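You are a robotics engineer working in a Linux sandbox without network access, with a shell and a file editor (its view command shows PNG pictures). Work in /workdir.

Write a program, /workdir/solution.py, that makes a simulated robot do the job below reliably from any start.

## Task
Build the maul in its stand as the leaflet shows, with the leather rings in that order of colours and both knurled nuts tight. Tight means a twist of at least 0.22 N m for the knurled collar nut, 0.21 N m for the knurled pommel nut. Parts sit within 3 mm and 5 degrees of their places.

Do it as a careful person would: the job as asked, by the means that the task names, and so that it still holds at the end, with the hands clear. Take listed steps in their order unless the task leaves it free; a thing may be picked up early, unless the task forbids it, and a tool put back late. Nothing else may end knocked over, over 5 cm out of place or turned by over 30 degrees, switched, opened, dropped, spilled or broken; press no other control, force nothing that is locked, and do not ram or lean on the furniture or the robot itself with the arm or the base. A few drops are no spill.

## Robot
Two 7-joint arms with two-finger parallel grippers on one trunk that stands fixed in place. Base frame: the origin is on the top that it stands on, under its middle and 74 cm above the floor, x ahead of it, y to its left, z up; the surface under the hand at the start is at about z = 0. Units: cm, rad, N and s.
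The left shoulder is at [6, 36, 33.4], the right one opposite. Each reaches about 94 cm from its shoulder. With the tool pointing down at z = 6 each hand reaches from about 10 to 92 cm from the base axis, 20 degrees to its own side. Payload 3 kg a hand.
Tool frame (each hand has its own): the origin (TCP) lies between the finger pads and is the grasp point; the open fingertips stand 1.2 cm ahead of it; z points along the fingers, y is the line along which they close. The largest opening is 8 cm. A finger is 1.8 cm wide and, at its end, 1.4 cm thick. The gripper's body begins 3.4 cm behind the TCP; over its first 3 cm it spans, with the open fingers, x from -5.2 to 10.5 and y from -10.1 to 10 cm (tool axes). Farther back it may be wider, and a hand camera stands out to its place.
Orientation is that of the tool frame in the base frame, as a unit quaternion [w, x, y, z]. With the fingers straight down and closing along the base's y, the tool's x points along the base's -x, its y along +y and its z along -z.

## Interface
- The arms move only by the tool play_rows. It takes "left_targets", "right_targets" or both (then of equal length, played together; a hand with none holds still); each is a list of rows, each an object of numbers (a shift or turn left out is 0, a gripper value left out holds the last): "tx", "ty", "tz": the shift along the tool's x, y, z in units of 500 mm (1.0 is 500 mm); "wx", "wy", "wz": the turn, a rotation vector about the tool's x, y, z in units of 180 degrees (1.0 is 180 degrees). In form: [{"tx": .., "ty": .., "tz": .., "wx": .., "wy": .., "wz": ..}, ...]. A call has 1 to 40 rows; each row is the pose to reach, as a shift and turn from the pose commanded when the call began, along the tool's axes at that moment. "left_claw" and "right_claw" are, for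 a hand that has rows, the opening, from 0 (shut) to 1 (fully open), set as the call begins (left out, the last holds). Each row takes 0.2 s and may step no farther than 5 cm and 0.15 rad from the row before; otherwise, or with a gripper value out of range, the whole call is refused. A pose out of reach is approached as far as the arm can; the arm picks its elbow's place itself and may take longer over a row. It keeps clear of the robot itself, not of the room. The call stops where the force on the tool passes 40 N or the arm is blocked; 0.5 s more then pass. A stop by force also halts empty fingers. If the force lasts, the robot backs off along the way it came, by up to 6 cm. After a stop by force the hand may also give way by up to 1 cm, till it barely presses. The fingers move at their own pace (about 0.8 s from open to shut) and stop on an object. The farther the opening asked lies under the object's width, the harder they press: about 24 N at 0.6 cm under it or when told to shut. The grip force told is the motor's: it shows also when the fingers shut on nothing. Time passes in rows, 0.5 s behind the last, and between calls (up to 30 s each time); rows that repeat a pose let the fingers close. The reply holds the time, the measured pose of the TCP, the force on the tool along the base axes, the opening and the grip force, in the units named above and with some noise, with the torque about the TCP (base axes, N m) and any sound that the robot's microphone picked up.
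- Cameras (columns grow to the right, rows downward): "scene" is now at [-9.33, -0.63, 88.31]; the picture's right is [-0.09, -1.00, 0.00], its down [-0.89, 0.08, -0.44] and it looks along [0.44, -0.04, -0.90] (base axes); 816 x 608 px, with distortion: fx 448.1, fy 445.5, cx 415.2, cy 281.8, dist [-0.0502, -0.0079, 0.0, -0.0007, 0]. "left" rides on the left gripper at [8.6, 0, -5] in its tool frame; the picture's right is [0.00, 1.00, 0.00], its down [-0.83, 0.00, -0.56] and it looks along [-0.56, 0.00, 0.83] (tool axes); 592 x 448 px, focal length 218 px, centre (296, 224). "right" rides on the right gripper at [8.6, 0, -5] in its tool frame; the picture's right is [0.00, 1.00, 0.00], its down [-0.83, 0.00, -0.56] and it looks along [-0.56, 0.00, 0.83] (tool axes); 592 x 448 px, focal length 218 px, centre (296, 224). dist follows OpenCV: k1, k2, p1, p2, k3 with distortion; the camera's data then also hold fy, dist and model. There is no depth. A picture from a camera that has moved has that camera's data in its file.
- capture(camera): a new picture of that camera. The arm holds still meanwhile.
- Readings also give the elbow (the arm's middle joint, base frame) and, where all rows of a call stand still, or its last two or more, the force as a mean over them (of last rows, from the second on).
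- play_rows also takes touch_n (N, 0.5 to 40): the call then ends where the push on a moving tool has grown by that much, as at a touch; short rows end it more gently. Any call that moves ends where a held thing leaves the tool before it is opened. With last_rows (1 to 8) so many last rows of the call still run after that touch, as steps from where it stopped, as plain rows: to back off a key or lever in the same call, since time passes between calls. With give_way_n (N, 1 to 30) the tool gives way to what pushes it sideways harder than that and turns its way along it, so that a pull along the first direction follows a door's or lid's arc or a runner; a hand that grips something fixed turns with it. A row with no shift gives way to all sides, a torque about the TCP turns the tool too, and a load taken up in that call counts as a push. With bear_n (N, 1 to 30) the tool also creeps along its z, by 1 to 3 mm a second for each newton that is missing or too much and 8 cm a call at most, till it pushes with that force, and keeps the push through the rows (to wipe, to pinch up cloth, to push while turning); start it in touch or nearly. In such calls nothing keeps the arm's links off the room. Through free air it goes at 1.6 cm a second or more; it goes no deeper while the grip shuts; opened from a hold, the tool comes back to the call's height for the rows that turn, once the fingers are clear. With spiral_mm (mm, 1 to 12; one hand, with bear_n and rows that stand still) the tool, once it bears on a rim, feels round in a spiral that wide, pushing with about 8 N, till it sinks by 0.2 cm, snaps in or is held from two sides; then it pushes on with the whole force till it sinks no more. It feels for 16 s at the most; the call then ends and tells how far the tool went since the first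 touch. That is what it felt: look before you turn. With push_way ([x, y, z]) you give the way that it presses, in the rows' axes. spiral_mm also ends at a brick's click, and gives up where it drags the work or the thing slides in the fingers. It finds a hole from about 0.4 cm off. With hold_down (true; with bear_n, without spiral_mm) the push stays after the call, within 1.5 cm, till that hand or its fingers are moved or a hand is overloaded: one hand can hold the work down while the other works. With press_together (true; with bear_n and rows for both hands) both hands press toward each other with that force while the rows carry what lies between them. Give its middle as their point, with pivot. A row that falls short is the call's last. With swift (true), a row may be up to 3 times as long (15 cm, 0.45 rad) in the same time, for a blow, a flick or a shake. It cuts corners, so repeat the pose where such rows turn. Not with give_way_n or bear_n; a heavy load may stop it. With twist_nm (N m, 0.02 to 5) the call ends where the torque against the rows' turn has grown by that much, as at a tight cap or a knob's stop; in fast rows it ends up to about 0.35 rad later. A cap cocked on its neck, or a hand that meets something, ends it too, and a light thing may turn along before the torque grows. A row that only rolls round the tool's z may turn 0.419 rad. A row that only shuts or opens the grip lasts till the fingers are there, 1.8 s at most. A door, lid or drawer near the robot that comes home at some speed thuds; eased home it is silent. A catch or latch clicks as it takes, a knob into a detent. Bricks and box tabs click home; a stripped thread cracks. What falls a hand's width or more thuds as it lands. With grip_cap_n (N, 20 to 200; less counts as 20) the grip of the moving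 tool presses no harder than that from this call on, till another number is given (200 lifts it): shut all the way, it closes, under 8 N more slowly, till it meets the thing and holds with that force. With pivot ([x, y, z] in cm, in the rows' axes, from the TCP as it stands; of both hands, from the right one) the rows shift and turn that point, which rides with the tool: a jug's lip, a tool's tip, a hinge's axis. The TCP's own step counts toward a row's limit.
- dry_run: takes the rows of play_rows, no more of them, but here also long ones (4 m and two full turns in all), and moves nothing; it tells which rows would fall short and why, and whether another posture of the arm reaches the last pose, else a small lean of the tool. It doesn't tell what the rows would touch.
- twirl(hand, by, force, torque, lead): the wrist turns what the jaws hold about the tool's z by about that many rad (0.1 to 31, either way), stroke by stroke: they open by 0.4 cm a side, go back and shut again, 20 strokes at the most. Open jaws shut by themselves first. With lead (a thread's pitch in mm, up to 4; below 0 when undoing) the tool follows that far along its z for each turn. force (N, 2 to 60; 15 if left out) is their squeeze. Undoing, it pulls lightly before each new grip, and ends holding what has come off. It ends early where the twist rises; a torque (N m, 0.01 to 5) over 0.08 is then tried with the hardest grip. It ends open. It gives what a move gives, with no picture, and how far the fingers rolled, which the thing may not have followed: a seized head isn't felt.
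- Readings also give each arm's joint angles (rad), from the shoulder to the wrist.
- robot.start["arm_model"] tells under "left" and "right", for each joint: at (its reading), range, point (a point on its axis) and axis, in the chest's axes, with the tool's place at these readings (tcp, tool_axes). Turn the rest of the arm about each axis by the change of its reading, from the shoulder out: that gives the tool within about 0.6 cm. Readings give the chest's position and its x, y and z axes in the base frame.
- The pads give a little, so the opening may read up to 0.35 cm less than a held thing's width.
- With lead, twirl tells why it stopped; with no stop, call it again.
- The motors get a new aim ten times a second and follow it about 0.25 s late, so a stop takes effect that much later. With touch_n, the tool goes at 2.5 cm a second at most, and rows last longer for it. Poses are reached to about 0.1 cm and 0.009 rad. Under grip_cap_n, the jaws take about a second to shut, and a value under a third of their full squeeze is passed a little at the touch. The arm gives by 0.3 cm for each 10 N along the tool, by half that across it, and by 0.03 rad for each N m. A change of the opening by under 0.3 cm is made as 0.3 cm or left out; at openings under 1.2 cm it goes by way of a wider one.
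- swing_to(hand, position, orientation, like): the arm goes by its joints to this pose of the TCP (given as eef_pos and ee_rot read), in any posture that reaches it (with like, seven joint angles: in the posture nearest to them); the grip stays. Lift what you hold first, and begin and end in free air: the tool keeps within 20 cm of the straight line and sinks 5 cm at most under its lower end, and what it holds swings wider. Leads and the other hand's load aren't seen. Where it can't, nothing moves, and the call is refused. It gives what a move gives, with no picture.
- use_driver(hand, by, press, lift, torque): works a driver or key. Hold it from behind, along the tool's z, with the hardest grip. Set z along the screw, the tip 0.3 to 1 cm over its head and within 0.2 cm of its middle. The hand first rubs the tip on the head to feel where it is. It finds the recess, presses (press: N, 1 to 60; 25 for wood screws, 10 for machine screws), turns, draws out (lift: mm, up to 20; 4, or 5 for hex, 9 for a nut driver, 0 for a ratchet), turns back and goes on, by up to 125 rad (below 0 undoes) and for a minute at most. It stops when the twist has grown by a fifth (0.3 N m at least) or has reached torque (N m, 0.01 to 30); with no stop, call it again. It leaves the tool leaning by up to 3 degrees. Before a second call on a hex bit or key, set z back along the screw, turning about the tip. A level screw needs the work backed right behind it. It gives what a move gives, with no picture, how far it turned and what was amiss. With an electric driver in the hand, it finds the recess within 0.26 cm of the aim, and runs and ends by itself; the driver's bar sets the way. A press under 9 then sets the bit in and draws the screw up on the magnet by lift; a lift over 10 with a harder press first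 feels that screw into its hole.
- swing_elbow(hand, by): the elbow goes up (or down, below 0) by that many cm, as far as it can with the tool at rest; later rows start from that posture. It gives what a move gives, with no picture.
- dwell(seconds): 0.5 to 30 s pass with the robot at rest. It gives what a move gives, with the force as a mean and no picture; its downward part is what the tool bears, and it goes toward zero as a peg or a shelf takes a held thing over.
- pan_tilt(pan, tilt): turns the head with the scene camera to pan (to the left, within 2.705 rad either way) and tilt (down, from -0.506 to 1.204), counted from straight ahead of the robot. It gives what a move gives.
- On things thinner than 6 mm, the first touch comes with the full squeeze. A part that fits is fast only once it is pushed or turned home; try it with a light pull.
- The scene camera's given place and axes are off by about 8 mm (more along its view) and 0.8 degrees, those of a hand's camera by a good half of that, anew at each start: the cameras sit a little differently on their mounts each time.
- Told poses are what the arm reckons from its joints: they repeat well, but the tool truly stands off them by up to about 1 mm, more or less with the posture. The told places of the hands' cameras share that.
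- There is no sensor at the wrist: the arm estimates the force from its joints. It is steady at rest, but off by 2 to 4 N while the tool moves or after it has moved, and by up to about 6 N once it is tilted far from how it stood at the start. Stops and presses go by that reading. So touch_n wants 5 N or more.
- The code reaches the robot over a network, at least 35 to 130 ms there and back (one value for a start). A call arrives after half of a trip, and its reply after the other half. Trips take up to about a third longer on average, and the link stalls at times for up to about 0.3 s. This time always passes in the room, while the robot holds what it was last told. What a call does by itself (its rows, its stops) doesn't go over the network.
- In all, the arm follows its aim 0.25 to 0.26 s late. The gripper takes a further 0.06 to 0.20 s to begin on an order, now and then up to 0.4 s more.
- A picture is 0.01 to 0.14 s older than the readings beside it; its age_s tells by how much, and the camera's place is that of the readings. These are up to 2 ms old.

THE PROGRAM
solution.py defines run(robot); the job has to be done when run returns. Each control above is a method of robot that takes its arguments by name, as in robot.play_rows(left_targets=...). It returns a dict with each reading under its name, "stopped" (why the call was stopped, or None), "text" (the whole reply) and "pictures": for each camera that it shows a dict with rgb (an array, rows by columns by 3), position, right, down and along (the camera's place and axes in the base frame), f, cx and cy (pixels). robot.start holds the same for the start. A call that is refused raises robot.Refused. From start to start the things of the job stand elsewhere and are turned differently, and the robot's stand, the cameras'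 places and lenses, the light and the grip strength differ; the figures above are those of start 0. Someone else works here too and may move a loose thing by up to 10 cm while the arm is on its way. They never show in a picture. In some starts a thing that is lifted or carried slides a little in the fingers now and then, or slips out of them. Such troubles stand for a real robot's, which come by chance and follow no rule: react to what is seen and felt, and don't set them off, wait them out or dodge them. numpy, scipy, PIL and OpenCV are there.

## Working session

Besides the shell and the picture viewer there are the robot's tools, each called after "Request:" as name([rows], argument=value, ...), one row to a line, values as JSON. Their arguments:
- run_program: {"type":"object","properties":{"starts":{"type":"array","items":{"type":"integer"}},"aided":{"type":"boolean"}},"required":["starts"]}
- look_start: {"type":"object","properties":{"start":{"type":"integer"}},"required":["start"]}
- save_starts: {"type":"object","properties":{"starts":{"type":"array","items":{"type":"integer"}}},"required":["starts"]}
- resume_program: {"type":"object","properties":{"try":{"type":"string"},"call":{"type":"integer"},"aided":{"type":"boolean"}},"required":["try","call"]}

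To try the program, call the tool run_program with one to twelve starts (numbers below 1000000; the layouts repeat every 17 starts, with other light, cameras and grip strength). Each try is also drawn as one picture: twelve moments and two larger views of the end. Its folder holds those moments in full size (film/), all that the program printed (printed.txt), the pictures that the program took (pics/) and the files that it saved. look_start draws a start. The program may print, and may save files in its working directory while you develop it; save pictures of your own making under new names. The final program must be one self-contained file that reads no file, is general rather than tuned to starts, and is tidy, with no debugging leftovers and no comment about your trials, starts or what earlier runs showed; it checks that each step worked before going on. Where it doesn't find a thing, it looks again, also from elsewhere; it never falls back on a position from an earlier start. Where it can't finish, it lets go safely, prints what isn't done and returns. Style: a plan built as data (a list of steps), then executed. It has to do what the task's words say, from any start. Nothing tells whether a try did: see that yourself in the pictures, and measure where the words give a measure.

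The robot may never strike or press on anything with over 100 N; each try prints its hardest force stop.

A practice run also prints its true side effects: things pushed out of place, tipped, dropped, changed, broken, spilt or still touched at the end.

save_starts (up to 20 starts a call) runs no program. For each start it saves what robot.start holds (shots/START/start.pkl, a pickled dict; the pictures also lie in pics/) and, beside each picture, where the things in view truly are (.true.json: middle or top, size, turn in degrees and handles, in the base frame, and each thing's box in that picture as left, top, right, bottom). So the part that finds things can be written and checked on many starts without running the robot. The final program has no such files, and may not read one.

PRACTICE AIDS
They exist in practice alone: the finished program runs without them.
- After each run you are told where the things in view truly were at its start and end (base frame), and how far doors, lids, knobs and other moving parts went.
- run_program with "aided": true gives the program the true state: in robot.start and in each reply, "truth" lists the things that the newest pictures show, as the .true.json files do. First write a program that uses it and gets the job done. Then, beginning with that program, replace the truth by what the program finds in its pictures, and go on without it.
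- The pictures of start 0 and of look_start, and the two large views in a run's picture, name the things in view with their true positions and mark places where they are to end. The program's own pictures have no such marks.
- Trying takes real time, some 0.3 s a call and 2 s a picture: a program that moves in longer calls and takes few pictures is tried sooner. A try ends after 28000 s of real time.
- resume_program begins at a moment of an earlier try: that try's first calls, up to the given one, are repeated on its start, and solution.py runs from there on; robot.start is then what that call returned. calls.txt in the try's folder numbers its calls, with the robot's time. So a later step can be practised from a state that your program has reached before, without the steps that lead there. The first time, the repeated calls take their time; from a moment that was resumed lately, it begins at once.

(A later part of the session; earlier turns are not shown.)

Request:
run_program(starts=[306,307,309,311,313,314,315,317,318,320,321,322], aided=false)

```text
start 306: the program ran to its end; ended at 1430 s after 799 calls; force stops 0; side effects: none; picture: runs/061_start306/film.png
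truly, at the start (base frame, cm): maul core middle [30.3, 16.9, 10.2], turned 70.0 degrees; wide brass washer middle [44.1, -8.5, 0.4], turned 63.0 degrees; nylon head middle [38.2, 22.6, 3.0], turned -61.0 degrees; black leather ring middle [14.9, -12.7, 0.5], turned 159.0 degrees; cream leather ring middle [24.5, 0.2, 0.5], turned 126.0 degrees; brown leather ring middle [26.0, 10.8, 0.5], turned 7.0 degrees; brown leather ring middle [19.3, -28.4, 0.5], turned 69.0 degrees; red leather ring middle [23.0, -15.9, 0.5], turned 45.0 degrees; brown leather ring middle [44.2, -22.1, 0.5], turned 121.0 degrees; brown leather ring middle [52.0, -22.7, 0.5], turned 121.0 degrees; cream leather ring middle [31.1, -23.6, 0.5], turned -59.0 degrees; black leather ring middle [42.9, -33.8, 0.5], turned -157.0 degrees; butt plate middle [17.6, 13.6, 0.4], turned 105.0 degrees; knurled collar nut middle [35.1, -7.6, 0.8], turned 37.0 degrees; knurled pommel nut middle [43.4, 10.4, 1.1], turned 75.0 degrees; maul leaflet middle [60.4, 4.5, 13.3], turned -90.0 degrees
truly, at the end (base frame, cm): nylon head middle [36.0, 4.5, 6.0], turned -78.0 degrees; black leather ring middle [36.0, 4.6, 11.1], turned -134.0 degrees; cream leather ring middle [36.0, 4.5, 18.1], turned 39.0 degrees; brown leather ring middle [36.0, 4.5, 14.1], turned 99.0 degrees; brown leather ring middle [36.0, 4.5, 16.1], turned 19.0 degrees; red leather ring middle [36.0, 4.5, 15.1], turned -37.0 degrees; brown leather ring middle [36.0, 4.5, 17.1], turned 52.0 degrees; brown leather ring middle [36.0, 4.5, 13.1], turned 12.0 degrees; cream leather ring middle [36.0, 4.5, 12.1], turned -72.0 degrees; black leather ring middle [36.0, 4.5, 19.1], turned -110.0 degrees; butt plate middle [36.0, 4.5, 20.0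], turned 122.0 degrees; knurled collar nut middle [36.0, 4.5, 9.8], turned 26.0 degrees; knurled pommel nut middle [36.0, 4.5, 21.5], turned -156.0 degrees
the collar nut is not where it was seen; trying again
The maul is built.

start 307: the program ran to its end; ended at 890 s after 435 calls; force stops 0; side effects: none; picture: runs/061_start307/film.png
truly, at the start (base frame, cm): maul core middle [59.9, 31.3, 10.2], turned -16.0 degrees; wide brass washer middle [42.9, 25.7, 0.4], turned 9.0 degrees; nylon head middle [14.1, 20.8, 3.0], turned 160.0 degrees; black leather ring middle [26.9, 2.3, 0.5], turned 98.0 degrees; cream leather ring middle [27.4, 31.3, 0.5], turned -12.0 degrees; brown leather ring middle [31.0, -24.6, 0.5], turned 38.0 degrees; brown leather ring middle [26.9, -13.1, 0.5], turned 7.0 degrees; red leather ring middle [9.8, -21.8, 0.5], turned 72.0 degrees; brown leather ring middle [44.0, 0.7, 0.5], turned -72.0 degrees; brown leather ring middle [36.7, -7.0, 0.5], turned 100.0 degrees; cream leather ring middle [16.4, 7.3, 0.5], turned 80.0 degrees; black leather ring middle [41.2, -23.3, 0.5], turned 101.0 degrees; butt plate middle [28.1, 15.9, 0.4], turned 44.0 degrees; knurled collar nut middle [29.4, 24.6, 0.8], turned 118.0 degrees; knurled pommel nut middle [34.8, 16.3, 1.1], turned -174.0 degrees; maul leaflet middle [61.0, -0.6, 13.3], turned -92.0 degrees
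truly, at the end (base frame, cm): maul core middle [36.0, 4.5, 11.4], turned -90.0 degrees; wide brass washer middle [36.0, 4.6, 2.6], turned 34.0 degrees; nylon head middle [26.1, 24.0, 2.5], turned 29.0 degrees; black leather ring middle [26.9, 2.3, 0.5], turned 98.0 degrees; cream leather ring middle [27.4, 31.3, 0.5], turned -12.0 degrees; brown leather ring middle [31.0, -24.6, 0.5], turned 38.0 degrees; brown leather ring middle [26.9, -13.1, 0.5], turned 7.0 degrees; red leather ring middle [9.8, -21.8, 0.5], turned 72.0 degrees; brown leather ring middle [44.0, 0.7, 0.5], turned -72.0 degrees; brown leather ring middle [36.7, -7.0, 0.5], turned 100.0 degrees; cream leather ring middle [16.4, 7.3, 0.5], turned 80.0 degrees; black leather ring middle [41.2, -23.3, 0.5], turned 101.0 degrees; butt plate middle [28.1, 15.9, 0.4], turned 44.0 degrees; knurled collar nut middle [30.2, 24.9, 0.8], turned 120.0 degrees; knurled pommel nut middle [34.8, 16.3, 1.1], turned -174.0 degrees
the nylon head has slipped out of the fingers; trying again
the fingers missed the nylon head; trying again
no nylon head is to be seen; trying again
the fingers missed the nylon head; trying again
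no hand can get at the nylon head; trying again
no hand can get at the nylon head; trying again
no nylon head is to be seen; trying again
the fingers missed the nylon head; trying again
no hand can get at the nylon head; trying again
no nylon head is to be seen; trying again
the fingers missed the nylon head; trying again
no hand can get at the nylon head; trying again
Not done: thread (nylon head), thread (collar nut), tighten from the side (collar nut), thread (black leather ring), thread (cream leather ring), thread (brown leather ring), thread (brown leather ring), thread (red leather ring), thread (brown leather ring), thread (brown leather ring), thread (cream leather ring), thread (black leather ring), thread (butt plate), thread (pommel nut), tighten from above (pommel nut)

start 309: the program ran to its end; ended at 1211 s after 656 calls; force stops 0; side effects: none; picture: runs/061_start309/film.png
truly, at the start (base frame, cm): maul core middle [48.1, 28.1, 10.2], turned -66.0 degrees; wide brass washer middle [43.1, 8.9, 0.4], turned -110.0 degrees; nylon head middle [16.0, 22.0, 3.0], turned -4.0 degrees; black leather ring middle [43.3, -4.5, 0.5], turned 80.0 degrees; cream leather ring middle [27.8, -10.2, 0.5], turned -105.0 degrees; brown leather ring middle [43.2, -21.6, 0.5], turned 3.0 degrees; brown leather ring middle [31.1, -33.7, 0.5], turned 71.0 degrees; red leather ring middle [12.2, -8.8, 0.5], turned 14.0 degrees; brown leather ring middle [24.9, -3.8, 0.5], turned 69.0 degrees; brown leather ring middle [15.6, 4.4, 0.5], turned -171.0 degrees; cream leather ring middle [28.1, 5.1, 0.5], turned 71.0 degrees; black leather ring middle [42.3, 2.7, 0.5], turned 180.0 degrees; butt plate middle [19.2, 10.7, 0.4], turned -65.0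 degrees; knurled collar nut middle [32.9, 16.0, 0.8], turned 140.0 degrees; knurled pommel nut middle [37.3, 22.5, 1.1], turned 149.0 degrees; maul leaflet middle [59.4, -2.8, 13.3], turned -93.0 degrees
truly, at the end (base frame, cm): maul core middle [36.0, 4.5, 11.4], turned -150.0 degrees; nylon head middle [36.0, 4.5, 6.0], turned -35.0 degrees; black leather ring middle [36.0, 4.5, 11.1], turned -172.0 degrees; cream leather ring middle [36.0, 4.5, 12.1], turned -112.0 degrees; brown leather ring middle [36.0, 4.5, 16.1], turned -73.0 degrees; brown leather ring middle [36.0, 4.5, 13.1], turned 107.0 degrees; red leather ring middle [36.0, 4.5, 15.1], turned 14.0 degrees; brown leather ring middle [36.0, 4.5, 17.1], turned -36.0 degrees; brown leather ring middle [36.0, 4.5, 14.1], turned -168.0 degrees; cream leather ring middle [36.0, 4.5, 18.1], turned 58.0 degrees; black leather ring middle [36.0, 4.5, 19.1], turned -134.0 degrees; butt plate middle [36.0, 4.5, 20.0], turned -107.0 degrees; knurled collar nut middle [36.0, 4.5, 9.8], turned 157.0 degrees; knurled pommel nut middle [36.0, 4.5, 21.5], turned 116.0 degrees
the black leather ring is not where it was seen; trying again
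the pommel nut has slipped out of the fingers; trying again
The maul is built.

start 311: the program ran to its end; ended at 1219 s after 648 calls; force stops 0; side effects: none; picture: runs/061_start311/film.png
truly, at the start (base frame, cm): maul core middle [32.1, 26.7, 10.2], turned -22.0 degrees; wide brass washer middle [41.1, 31.3, 0.4], turned 178.0 degrees; nylon head middle [36.9, 16.3, 3.0], turned -54.0 degrees; black leather ring middle [25.7, -32.3, 0.5], turned -27.0 degrees; cream leather ring middle [23.1, 0.3, 0.5], turned -66.0 degrees; brown leather ring middle [28.5, -23.4, 0.5], turned -74.0 degrees; brown leather ring middle [39.7, -19.5, 0.5], turned 178.0 degrees; red leather ring middle [47.4, -31.0, 0.5], turned 44.0 degrees; brown leather ring middle [15.2, -8.0, 0.5], turned 152.0 degrees; brown leather ring middle [29.2, 17.6, 0.5], turned -50.0 degrees; cream leather ring middle [38.7, -12.4, 0.5], turned -123.0 degrees; black leather ring middle [45.4, -1.0, 0.5], turned -141.0 degrees; butt plate middle [26.6, -10.2, 0.4], turned -128.0 degrees; knurled collar nut middle [38.9, 23.9, 0.8], turned 103.0 degrees; knurled pommel nut middle [43.0, 6.3, 1.1], turned -91.0 degrees; maul leaflet middle [61.2, 1.0, 13.3], turned -88.0 degrees
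truly, at the end (base frame, cm): maul core middle [36.0, 4.5, 11.4], turned -29.0 degrees; nylon head middle [36.0, 4.4, 6.0], turned -65.0 degrees; black leather ring middle [36.0, 4.5, 19.1], turned 5.0 degrees; cream leather ring middle [36.0, 4.5, 12.1], turned -93.0 degrees; brown leather ring middle [36.0, 4.5, 14.1], turned -13.0 degrees; brown leather ring middle [36.0, 4.5, 13.1], turned -179.0 degrees; red leather ring middle [36.0, 4.5, 15.1], turned 33.0 degrees; brown leather ring middle [36.0, 4.5, 16.1], turned 134.0 degrees; brown leather ring middle [36.0, 4.5, 17.1], turned -47.0 degrees; cream leather ring middle [36.0, 4.5, 18.1], turned -91.0 degrees; black leather ring middle [36.0, 4.5, 11.1], turned -72.0 degrees; butt plate middle [36.0, 4.5, 20.0], turned -118.0 degrees; knurled collar nut middle [36.0, 4.5, 9.8], turned 48.0 degrees; knurled pommel nut middle [36.0, 4.5, 21.5], turned -143.0 degrees
the brass washer has slipped out of the fingers; trying again
the butt plate has slipped out of the fingers; trying again
The maul is built.

start 313: the program ran to its end; ended at 1172 s after 617 calls; force stops 0; side effects: none; picture: runs/061_start313/film.png
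truly, at the start (base frame, cm): maul core middle [38.1, 32.3, 10.2], turned -179.0 degrees; wide brass washer middle [43.7, 3.0, 0.4], turned -160.0 degrees; nylon head middle [31.9, 23.4, 3.0], turned 40.0 degrees; black leather ring middle [23.6, 13.4, 0.5], turned 14.0 degrees; cream leather ring middle [19.2, 21.5, 0.5], turned 10.0 degrees; brown leather ring middle [56.8, -28.5, 0.5], turned -153.0 degrees; brown leather ring middle [35.0, -6.7, 0.5], turned -113.0 degrees; red leather ring middle [26.5, 5.8, 0.5], turned -19.0 degrees; brown leather ring middle [26.4, -4.4, 0.5], turned -171.0 degrees; brown leather ring middle [43.2, -8.6, 0.5], turned -16.0 degrees; cream leather ring middle [23.1, -18.8, 0.5], turned -20.0 degrees; black leather ring middle [36.8, -21.7, 0.5], turned -62.0 degrees; butt plate middle [43.9, 39.0, 0.4], turned -118.0 degrees; knurled collar nut middle [43.7, 25.5, 0.8], turned -91.0 degrees; knurled pommel nut middle [46.9, 32.4, 1.1], turned -121.0 degrees; maul leaflet middle [59.5, 7.0, 13.3], turned -91.0 degrees
truly, at the end (base frame, cm): nylon head middle [36.0, 4.5, 6.0], turned 40.0 degrees; black leather ring middle [36.0, 4.5, 19.1], turned 90.0 degrees; cream leather ring middle [36.0, 4.5, 18.1], turned -2.0 degrees; brown leather ring middle [36.0, 4.5, 13.1], turned -117.0 degrees; brown leather ring middle [36.0, 4.5, 17.1], turned -96.0 degrees; red leather ring middle [36.0, 4.5, 15.1], turned 46.0 degrees; brown leather ring middle [36.0, 4.5, 14.1], turned 67.0 degrees; brown leather ring middle [36.0, 4.5, 16.1], turned 108.0 degrees; cream leather ring middle [36.0, 4.5, 12.1], turned -6.0 degrees; black leather ring middle [36.0, 4.5, 11.1], turned -71.0 degrees; butt plate middle [36.0, 4.5,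 20.0], turned -132.0 degrees; knurled collar nut middle [36.0, 4.5, 9.8], turned -41.0 degrees; knurled pommel nut middle [36.0, 4.5, 21.5], turned -175.0 degrees
the cream leather ring is not where it was seen; trying again
The maul is built.

start 314: the program ran to its end; ended at 1119 s after 621 calls; force stops 0; side effects: none; picture: runs/061_start314/film.png
truly, at the start (base frame, cm): maul core middle [45.2, 13.8, 10.2], turned 28.0 degrees; wide brass washer middle [19.1, 2.8, 0.4], turned 34.0 degrees; nylon head middle [35.4, 44.3, 3.0], turned 147.0 degrees; black leather ring middle [43.5, 3.7, 0.5], turned -161.0 degrees; cream leather ring middle [27.0, 11.3, 0.5], turned -168.0 degrees; brown leather ring middle [32.6, -15.4, 0.5], turned -40.0 degrees; brown leather ring middle [30.2, 4.5, 0.5], turned 15.0 degrees; red leather ring middle [30.8, -27.0, 0.5], turned 11.0 degrees; brown leather ring middle [28.8, -8.6, 0.5], turned 136.0 degrees; brown leather ring middle [53.9, -25.1, 0.5], turned 58.0 degrees; cream leather ring middle [41.7, -16.4, 0.5], turned -81.0 degrees; black leather ring middle [40.5, -6.9, 0.5], turned -122.0 degrees; butt plate middle [19.6, 23.4, 0.4], turned 148.0 degrees; knurled collar nut middle [42.9, 21.7, 0.8], turned 12.0 degrees; knurled pommel nut middle [16.0, 12.2, 1.1], turned -154.0 degrees; maul leaflet middle [60.4, 9.7, 13.3], turned -89.0 degrees
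truly, at the end (base frame, cm): maul core middle [36.0, 9.5, 11.4], turned -149.0 degrees; nylon head middle [36.0, 9.4, 6.0], turned 1.0 degrees; black leather ring middle [36.0, 9.5, 19.1], turned -71.0 degrees; cream leather ring middle [36.0, 9.5, 18.1], turned -100.0 degrees; brown leather ring middle [36.0, 9.5, 16.1], turned -38.0 degrees; brown leather ring middle [36.0, 9.5, 17.1], turned 115.0 degrees; red leather ring middle [36.0, 9.5, 15.1], turned 52.0 degrees; brown leather ring middle [36.0, 9.5, 13.1], turned 130.0 degrees; brown leather ring middle [36.0, 9.5, 14.1], turned 17.0 degrees; cream leather ring middle [36.0, 9.5, 12.1], turned -26.0 degrees; black leather ring middle [36.0, 9.5, 11.1], turned -106.0 degrees; butt plate middle [36.0, 9.5, 19.9], turned 133.0 degrees; knurled collar nut middle [36.0, 9.5, 9.8], turned -107.0 degrees; knurled pommel nut middle [36.0, 9.5, 21.4], turned -180.0 degrees
The maul is built.

start 315: the program ran to its end; ended at 1339 s after 591 calls; force stops 0; side effects: maul ring0 is still touched; picture: runs/061_start315/film.png
truly, at the start (base frame, cm): maul core middle [34.9, 22.8, 10.2], turned 114.0 degrees; wide brass washer middle [17.7, 24.8, 0.4], turned -93.0 degrees; nylon head middle [22.5, 38.4, 3.0], turned -94.0 degrees; black leather ring middle [30.2, 15.8, 0.5], turned 97.0 degrees; cream leather ring middle [13.5, -13.6, 0.5], turned 42.0 degrees; brown leather ring middle [20.3, -15.7, 0.5], turned -29.0 degrees; brown leather ring middle [26.3, -23.5, 0.5], turned 67.0 degrees; red leather ring middle [14.2, 8.8, 0.5], turned 50.0 degrees; brown leather ring middle [-1.1, -16.6, 0.5], turned 7.0 degrees; brown leather ring middle [36.0, -12.6, 0.5], turned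 82.0 degrees; cream leather ring middle [17.2, 0.8, 0.5], turned 111.0 degrees; black leather ring middle [28.6, -6.8, 0.5], turned -80.0 degrees; butt plate middle [39.5, 32.3, 0.4], turned 141.0 degrees; knurled collar nut middle [26.3, 25.2, 0.8], turned -86.0 degrees; knurled pommel nut middle [24.3, 20.0, 1.1], turned 78.0 degrees; maul leaflet middle [50.4, 4.5, 13.3], turned -90.0 degrees
truly, at the end (base frame, cm): maul core middle [26.0, 4.5, 11.4], turned -152.0 degrees; wide brass washer middle [26.0, 4.5, 2.6], turned -141.0 degrees; nylon head middle [26.0, 4.5, 6.0], turned 23.0 degrees; black leather ring middle [30.2, 15.8, 14.0], turned 99.0 degrees; cream leather ring middle [26.0, 4.5, 12.1], turned 43.0 degrees; brown leather ring middle [26.0, 4.5, 16.1], turned -14.0 degrees; brown leather ring middle [26.0, 4.5, 14.1], turned 80.0 degrees; red leather ring middle [26.0, 4.5, 15.1], turned 4.0 degrees; brown leather ring middle [26.0, 4.5, 13.1], turned -143.0 degrees; brown leather ring middle [26.0, 4.5, 17.1], turned -9.0 degrees; cream leather ring middle [26.0, 4.5, 18.1], turned 112.0 degrees; black leather ring middle [26.0, 4.5, 11.1], turned -63.0 degrees; butt plate middle [39.5, 32.3, 0.4], turned 141.0 degrees; knurled collar nut middle [26.0, 4.5, 9.8], turned -87.0 degrees; knurled pommel nut middle [24.3, 20.0, 1.1], turned 78.0 degrees; maul leaflet middle [50.4, 4.5, 13.3], turned -90.0 degrees
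the nylon head is not where it was seen; trying again
the left hand cannot bring the black leather ring over the stand; trying again
there is no place to put the black leather ring down; trying again
there is no place to put the black leather ring down; trying again
there is no place to put the black leather ring down; trying again
there is no place to put the black leather ring down; trying again
there is no place to put the black leather ring down; trying again
there is no place to put the black leather ring down; trying again
there is no place to put the black leather ring down; trying again
there is no place to put the black leather ring down; trying again
there is no place to put the black leather ring down; trying again
there is no place to put the black leather ring down; trying again
there is no place to put the black leather ring down; trying again
there is no place to put the black leather ring down; trying again
there is no place to put the black leather ring down; trying again
there is no place to put the black leather ring down; trying again
Not done: thread (black leather ring), thread (butt plate), thread (pommel nut), tighten from above (pommel nut)

start 317: the program ran to its end; ended at 1332 s after 715 calls; force stops 0; side effects: none; picture: runs/061_start317/film.png
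truly, at the start (base frame, cm): maul core middle [30.7, 21.3, 10.2], turned -36.0 degrees; wide brass washer middle [44.7, 37.9, 0.4], turned 90.0 degrees; nylon head middle [45.1, 24.7, 3.0], turned 16.0 degrees; black leather ring middle [27.4, -8.9, 0.5], turned -93.0 degrees; cream leather ring middle [17.7, 27.6, 0.5], turned -14.0 degrees; brown leather ring middle [36.8, -15.9, 0.5], turned 160.0 degrees; brown leather ring middle [13.2, -5.0, 0.5], turned -31.0 degrees; red leather ring middle [24.6, 9.8, 0.5], turned 42.0 degrees; brown leather ring middle [36.7, 18.9, 0.5], turned -90.0 degrees; brown leather ring middle [15.6, -19.8, 0.5], turned 10.0 degrees; cream leather ring middle [33.1, -3.1, 0.5], turned -14.0 degrees; black leather ring middle [43.7, -7.9, 0.5], turned -6.0 degrees; butt plate middle [38.0, 36.9, 0.4], turned -33.0 degrees; knurled collar nut middle [44.3, 13.6, 0.8], turned 31.0 degrees; knurled pommel nut middle [21.2, -4.0, 1.1], turned -138.0 degrees; maul leaflet middle [60.5, 16.2, 13.3], turned -90.0 degrees
truly, at the end (base frame, cm): nylon head middle [36.0, 9.5, 6.0], turned 29.0 degrees; black leather ring middle [36.0, 9.5, 19.1], turned -35.0 degrees; cream leather ring middle [36.0, 9.5, 12.1], turned -87.0 degrees; brown leather ring middle [36.0, 9.5, 17.1], turned 174.0 degrees; brown leather ring middle [36.0, 9.5, 13.1], turned 15.0 degrees; red leather ring middle [36.0, 9.5, 15.1], turned 131.0 degrees; brown leather ring middle [36.0, 9.5, 16.1], turned 59.0 degrees; brown leather ring middle [36.0, 9.5, 14.1], turned 72.0 degrees; cream leather ring middle [36.0, 9.5, 18.1], turned 15.0 degrees; black leather ring middle [36.0, 9.5, 11.1], turned -80.0 degrees; butt plate middle [36.0, 9.5, 20.0], turned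 -130.0 degrees; knurled collar nut middle [36.0, 9.5, 9.8], turned -60.0 degrees; knurled pommel nut middle [36.0, 9.5, 21.5], turned -120.0 degrees
the butt plate has slipped out of the fingers; trying again
The maul is built.

start 318: the program ran to its end; ended at 1306 s after 740 calls; force stops 0; side effects: none; picture: runs/061_start318/film.png
truly, at the start (base frame, cm): maul core middle [34.5, 27.0, 10.2], turned -167.0 degrees; wide brass washer middle [27.3, 11.7, 0.4], turned -77.0 degrees; nylon head middle [39.2, 45.7, 3.0], turned -146.0 degrees; black leather ring middle [22.3, 24.4, 0.5], turned -170.0 degrees; cream leather ring middle [17.6, 7.7, 0.5], turned -69.0 degrees; brown leather ring middle [44.8, 13.7, 0.5], turned -34.0 degrees; brown leather ring middle [42.1, -22.7, 0.5], turned 68.0 degrees; red leather ring middle [35.6, -18.3, 0.5], turned 147.0 degrees; brown leather ring middle [44.0, 25.5, 0.5], turned -79.0 degrees; brown leather ring middle [34.8, 3.3, 0.5], turned -111.0 degrees; cream leather ring middle [22.9, -10.9, 0.5], turned 32.0 degrees; black leather ring middle [38.6, -6.4, 0.5], turned 171.0 degrees; butt plate middle [28.5, 4.0, 0.4], turned 137.0 degrees; knurled collar nut middle [28.3, 19.1, 0.8], turned 168.0 degrees; maul leaflet middle [58.8, 18.1, 13.3], turned -90.0 degrees; letter m type middle [43.0, -39.5, 1.3], turned -90.0 degrees
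truly, at the end (base frame, cm): nylon head middle [35.9, 14.5, 6.0], turned -8.0 degrees; black leather ring middle [36.0, 14.5, 19.1], turned 178.0 degrees; cream leather ring middle [36.0, 14.5, 12.1], turned -67.0 degrees; brown leather ring middle [35.9, 14.5, 16.1], turned -46.0 degrees; brown leather ring middle [36.0, 14.5, 13.1], turned 25.0 degrees; red leather ring middle [35.9, 14.5, 15.1], turned 135.0 degrees; brown leather ring middle [35.9, 14.5, 17.1], turned -167.0 degrees; brown leather ring middle [36.0, 14.5, 14.1], turned -138.0 degrees; cream leather ring middle [36.0, 14.5, 18.1], turned 55.0 degrees; black leather ring middle [36.0, 14.5, 11.1], turned -129.0 degrees; butt plate middle [36.0, 14.5, 19.9], turned 137.0 degrees; knurled collar nut middle [36.0, 14.5, 9.8], turned -117.0 degrees; knurled pommel nut middle [36.0, 14.5, 21.4], turned -54.0 degrees
the cream leather ring is not where it was seen; trying again
the pommel nut is not where it was seen; trying again
no pommel nut is to be seen; trying again
The maul is built.

start 320: the program ran to its end; ended at 1241 s after 688 calls; force stops 0; side effects: none; picture: runs/061_start320/film.png
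truly, at the start (base frame, cm): maul core middle [23.8, 37.4, 10.2], turned 92.0 degrees; wide brass washer middle [40.2, -9.0, 0.4], turned -29.0 degrees; nylon head middle [25.2, 24.7, 3.0], turned -99.0 degrees; black leather ring middle [50.6, -19.0, 0.5], turned 123.0 degrees; cream leather ring middle [13.0, 15.6, 0.5], turned 136.0 degrees; brown leather ring middle [27.2, -12.5, 0.5], turned 123.0 degrees; brown leather ring middle [20.3, -4.1, 0.5], turned 14.0 degrees; red leather ring middle [9.3, 2.2, 0.5], turned -147.0 degrees; brown leather ring middle [20.6, 12.8, 0.5], turned -115.0 degrees; brown leather ring middle [35.6, -2.2, 0.5], turned -164.0 degrees; cream leather ring middle [35.1, -19.0, 0.5], turned 80.0 degrees; black leather ring middle [16.2, -14.2, 0.5], turned 106.0 degrees; butt plate middle [35.8, 37.5, 0.4], turned -129.0 degrees; knurled collar nut middle [36.9, 29.5, 0.8], turned 134.0 degrees; knurled pommel nut middle [37.7, 3.3, 1.1], turned -87.0 degrees; maul leaflet middle [55.5, 7.0, 13.3], turned -88.0 degrees
truly, at the end (base frame, cm): maul core middle [31.0, 9.5, 11.4], turned 32.0 degrees; nylon head middle [31.0, 9.5, 6.0], turned -112.0 degrees; black leather ring middle [31.0, 9.5, 11.1], turned 26.0 degrees; cream leather ring middle [31.0, 9.5, 18.1], turned 139.0 degrees; brown leather ring middle [31.0, 9.5, 14.1], turned 139.0 degrees; brown leather ring middle [31.0, 9.5, 17.1], turned 49.0 degrees; red leather ring middle [31.0, 9.5, 15.1], turned -157.0 degrees; brown leather ring middle [31.0, 9.5, 16.1], turned -133.0 degrees; brown leather ring middle [31.0, 9.5, 13.1], turned -143.0 degrees; cream leather ring middle [31.0, 9.5, 12.1], turned 55.0 degrees; black leather ring middle [31.0, 9.5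, 19.1], turned 110.0 degrees; butt plate middle [31.0, 9.5, 19.9], turned -36.0 degrees; knurled collar nut middle [31.0, 9.5, 9.8], turned 91.0 degrees; knurled pommel nut middle [31.0, 9.5, 21.4], turned -18.0 degrees
the red leather ring is not where it was seen; trying again
the red leather ring is not where it was seen; trying again
The maul is built.

start 321: the program ran to its end; ended at 1281 s after 709 calls; force stops 0; side effects: maul head was dropped, not set down; maul collar was dropped, not set down; maul washer was dropped, not set down; picture: runs/061_start321/film.png
truly, at the start (base frame, cm): maul core middle [51.3, 42.7, 10.2], turned 137.0 degrees; wide brass washer middle [33.6, 29.6, 0.4], turned 159.0 degrees; nylon head middle [41.0, 39.5, 3.0], turned -56.0 degrees; black leather ring middle [48.2, -28.4, 0.5], turned -9.0 degrees; cream leather ring middle [28.1, 13.2, 0.5], turned 6.0 degrees; brown leather ring middle [39.3, -1.1, 0.5], turned -1.0 degrees; brown leather ring middle [17.8, 5.7, 0.5], turned -98.0 degrees; red leather ring middle [31.1, -9.4, 0.5], turned -123.0 degrees; brown leather ring middle [45.3, 9.1, 0.5], turned -109.0 degrees; brown leather ring middle [42.0, -8.4, 0.5], turned -74.0 degrees; cream leather ring middle [39.2, -16.2, 0.5], turned 3.0 degrees; black leather ring middle [32.9, -18.4, 0.5], turned 121.0 degrees; butt plate middle [33.4, 19.4, 0.4], turned 163.0 degrees; knurled collar nut middle [21.5, 22.0, 0.8], turned -149.0 degrees; knurled pommel nut middle [23.9, 38.6, 1.1], turned -78.0 degrees; maul leaflet middle [60.7, 10.4, 13.3], turned -89.0 degrees
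truly, at the end (base frame, cm): maul core middle [36.0, 9.5, 11.4], turned 89.0 degrees; nylon head middle [36.0, 9.4, 6.0], turned 149.0 degrees; cream leather ring middle [36.0, 9.5, 18.1], turned -23.0 degrees; brown leather ring middle [36.0, 9.5, 17.1], turned 31.0 degrees; brown leather ring middle [36.0, 9.5, 13.1], turned -83.0 degrees; red leather ring middle [36.0, 9.5, 15.1], turned -77.0 degrees; brown leather ring middle [36.0, 9.5, 14.1], turned -98.0 degrees; brown leather ring middle [36.0, 9.5, 16.1], turned -117.0 degrees; cream leather ring middle [36.0, 9.5, 12.1], turned 6.0 degrees; black leather ring middle [36.0, 9.5, 11.1], turned -177.0 degrees; butt plate middle [36.0, 9.5, 20.0], turned -166.0 degrees; knurled collar nut middle [36.0, 9.5, 9.8], turned -175.0 degrees; knurled pommel nut middle [36.0, 9.5, 21.5], turned -80.0 degrees
the nylon head is not where it was seen; trying again
The maul is built.

start 322: the program ran to its end; ended at 1442 s after 832 calls; force stops 0; side effects: none; picture: runs/061_start322/film.png
truly, at the start (base frame, cm): maul core middle [25.0, 52.8, 10.2], turned -45.0 degrees; wide brass washer middle [35.3, 70.4, 0.4], turned 66.0 degrees; black leather ring middle [39.4, 23.4, 0.5], turned 54.0 degrees; cream leather ring middle [37.9, 6.4, 0.5], turned 169.0 degrees; brown leather ring middle [27.2, 39.6, 0.5], turned -50.0 degrees; brown leather ring middle [41.9, 17.0, 0.5], turned -24.0 degrees; red leather ring middle [18.8, 48.1, 0.5], turned 73.0 degrees; brown leather ring middle [41.7, 50.8, 0.5], turned -127.0 degrees; brown leather ring middle [30.5, 28.3, 0.5], turned -105.0 degrees; cream leather ring middle [57.6, 14.8, 0.5], turned -126.0 degrees; black leather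 ring middle [13.6, 19.4, 0.5], turned 3.0 degrees; butt plate middle [38.5, 60.5, 0.4], turned 2.0 degrees; knurled collar nut middle [39.4, 32.7, 0.8], turned -146.0 degrees; knurled pommel nut middle [42.8, 70.7, 1.1], turned 150.0 degrees; maul leaflet middle [56.9, 45.5, 13.3], turned -85.0 degrees; letter m type middle [43.0, -9.5, 1.3], turned -90.0 degrees
truly, at the end (base frame, cm): nylon head middle [36.0, 44.5, 6.0], turned 151.0 degrees; black leather ring middle [36.0, 44.5, 19.1], turned -19.0 degrees; cream leather ring middle [36.0, 44.5, 18.1], turned 171.0 degrees; brown leather ring middle [36.0, 44.5, 16.1], turned 119.0 degrees; brown leather ring middle [36.0, 44.5, 13.1], turned -111.0 degrees; red leather ring middle [36.0, 44.5, 15.1], turned -164.0 degrees; brown leather ring middle [36.0, 44.5, 14.1], turned -78.0 degrees; brown leather ring middle [36.0, 44.5, 17.1], turned -134.0 degrees; cream leather ring middle [36.0, 44.5, 12.1], turned 13.0 degrees; black leather ring middle [36.0, 44.5, 11.1], turned -9.0 degrees; butt plate middle [36.0, 44.5, 19.9], turned 124.0 degrees; knurled collar nut middle [36.0, 44.5, 9.8], turned 140.0 degrees; knurled pommel nut middle [36.0, 44.5, 21.4], turned 174.0 degrees; name stamp leaflet middle [60.4, -29.5, 13.3], turned -90.0 degrees
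the cream leather ring does not go over the rod; trying again
The maul is built.
```

```bash
cd /workdir && ls && wc -l src/*.py
```

```text
allp.pkl
dev.py
devlib.py
devrun.py
e1.py
e2.py
ed.py
fake.py
lib0.py
lib1.py
m.py
m1.npy
mk.sh
pics
probe1.py
probe2.py
probe3.py
proto.py
r1.py
r2.py
r3.py
res.sh
rp.py
runs
shots
sim.py
simall.sh
solution.py
src
src_046
src_049
src_057
src_061
src_ctx4
src_ctx5
st.py
start0
t1.py
t10.py
t11.py
t12.py
t13.py
t14.py
t15.py
t16.py
t17.py
t18.py
t19.py
t2.py
t20.py
t21.py
t22.py
t23.py
t24.py
t25.py
t26.py
t27.py
t28.py
t29.py
t3.py
t30.py
t31.py
t32.py
t33.py
t34.py
t35.py
t36.py
t37.py
t38.py
t39.py
t4.py
t40.py
t41.py
t5.py
t50.py
t51.py
t52.py
t53.py
t54.py
t55.py
t56.py
t57.py
t58.py
t59.py
t6.py
t60.py
t61.py
t62.py
t63.py
t64.py
t7.py
t8.py
t9.py
tmpview.py
topple.py
v
vis.py
x1.py
  122 src/0_head.py
   59 src/a_geom.py
  156 src/b_kin.py
  238 src/c_arm.py
  459 src/d_see.py
  299 src/e_job.py
  371 src/f_job.py
    7 src/g_run.py
 1711 total
```

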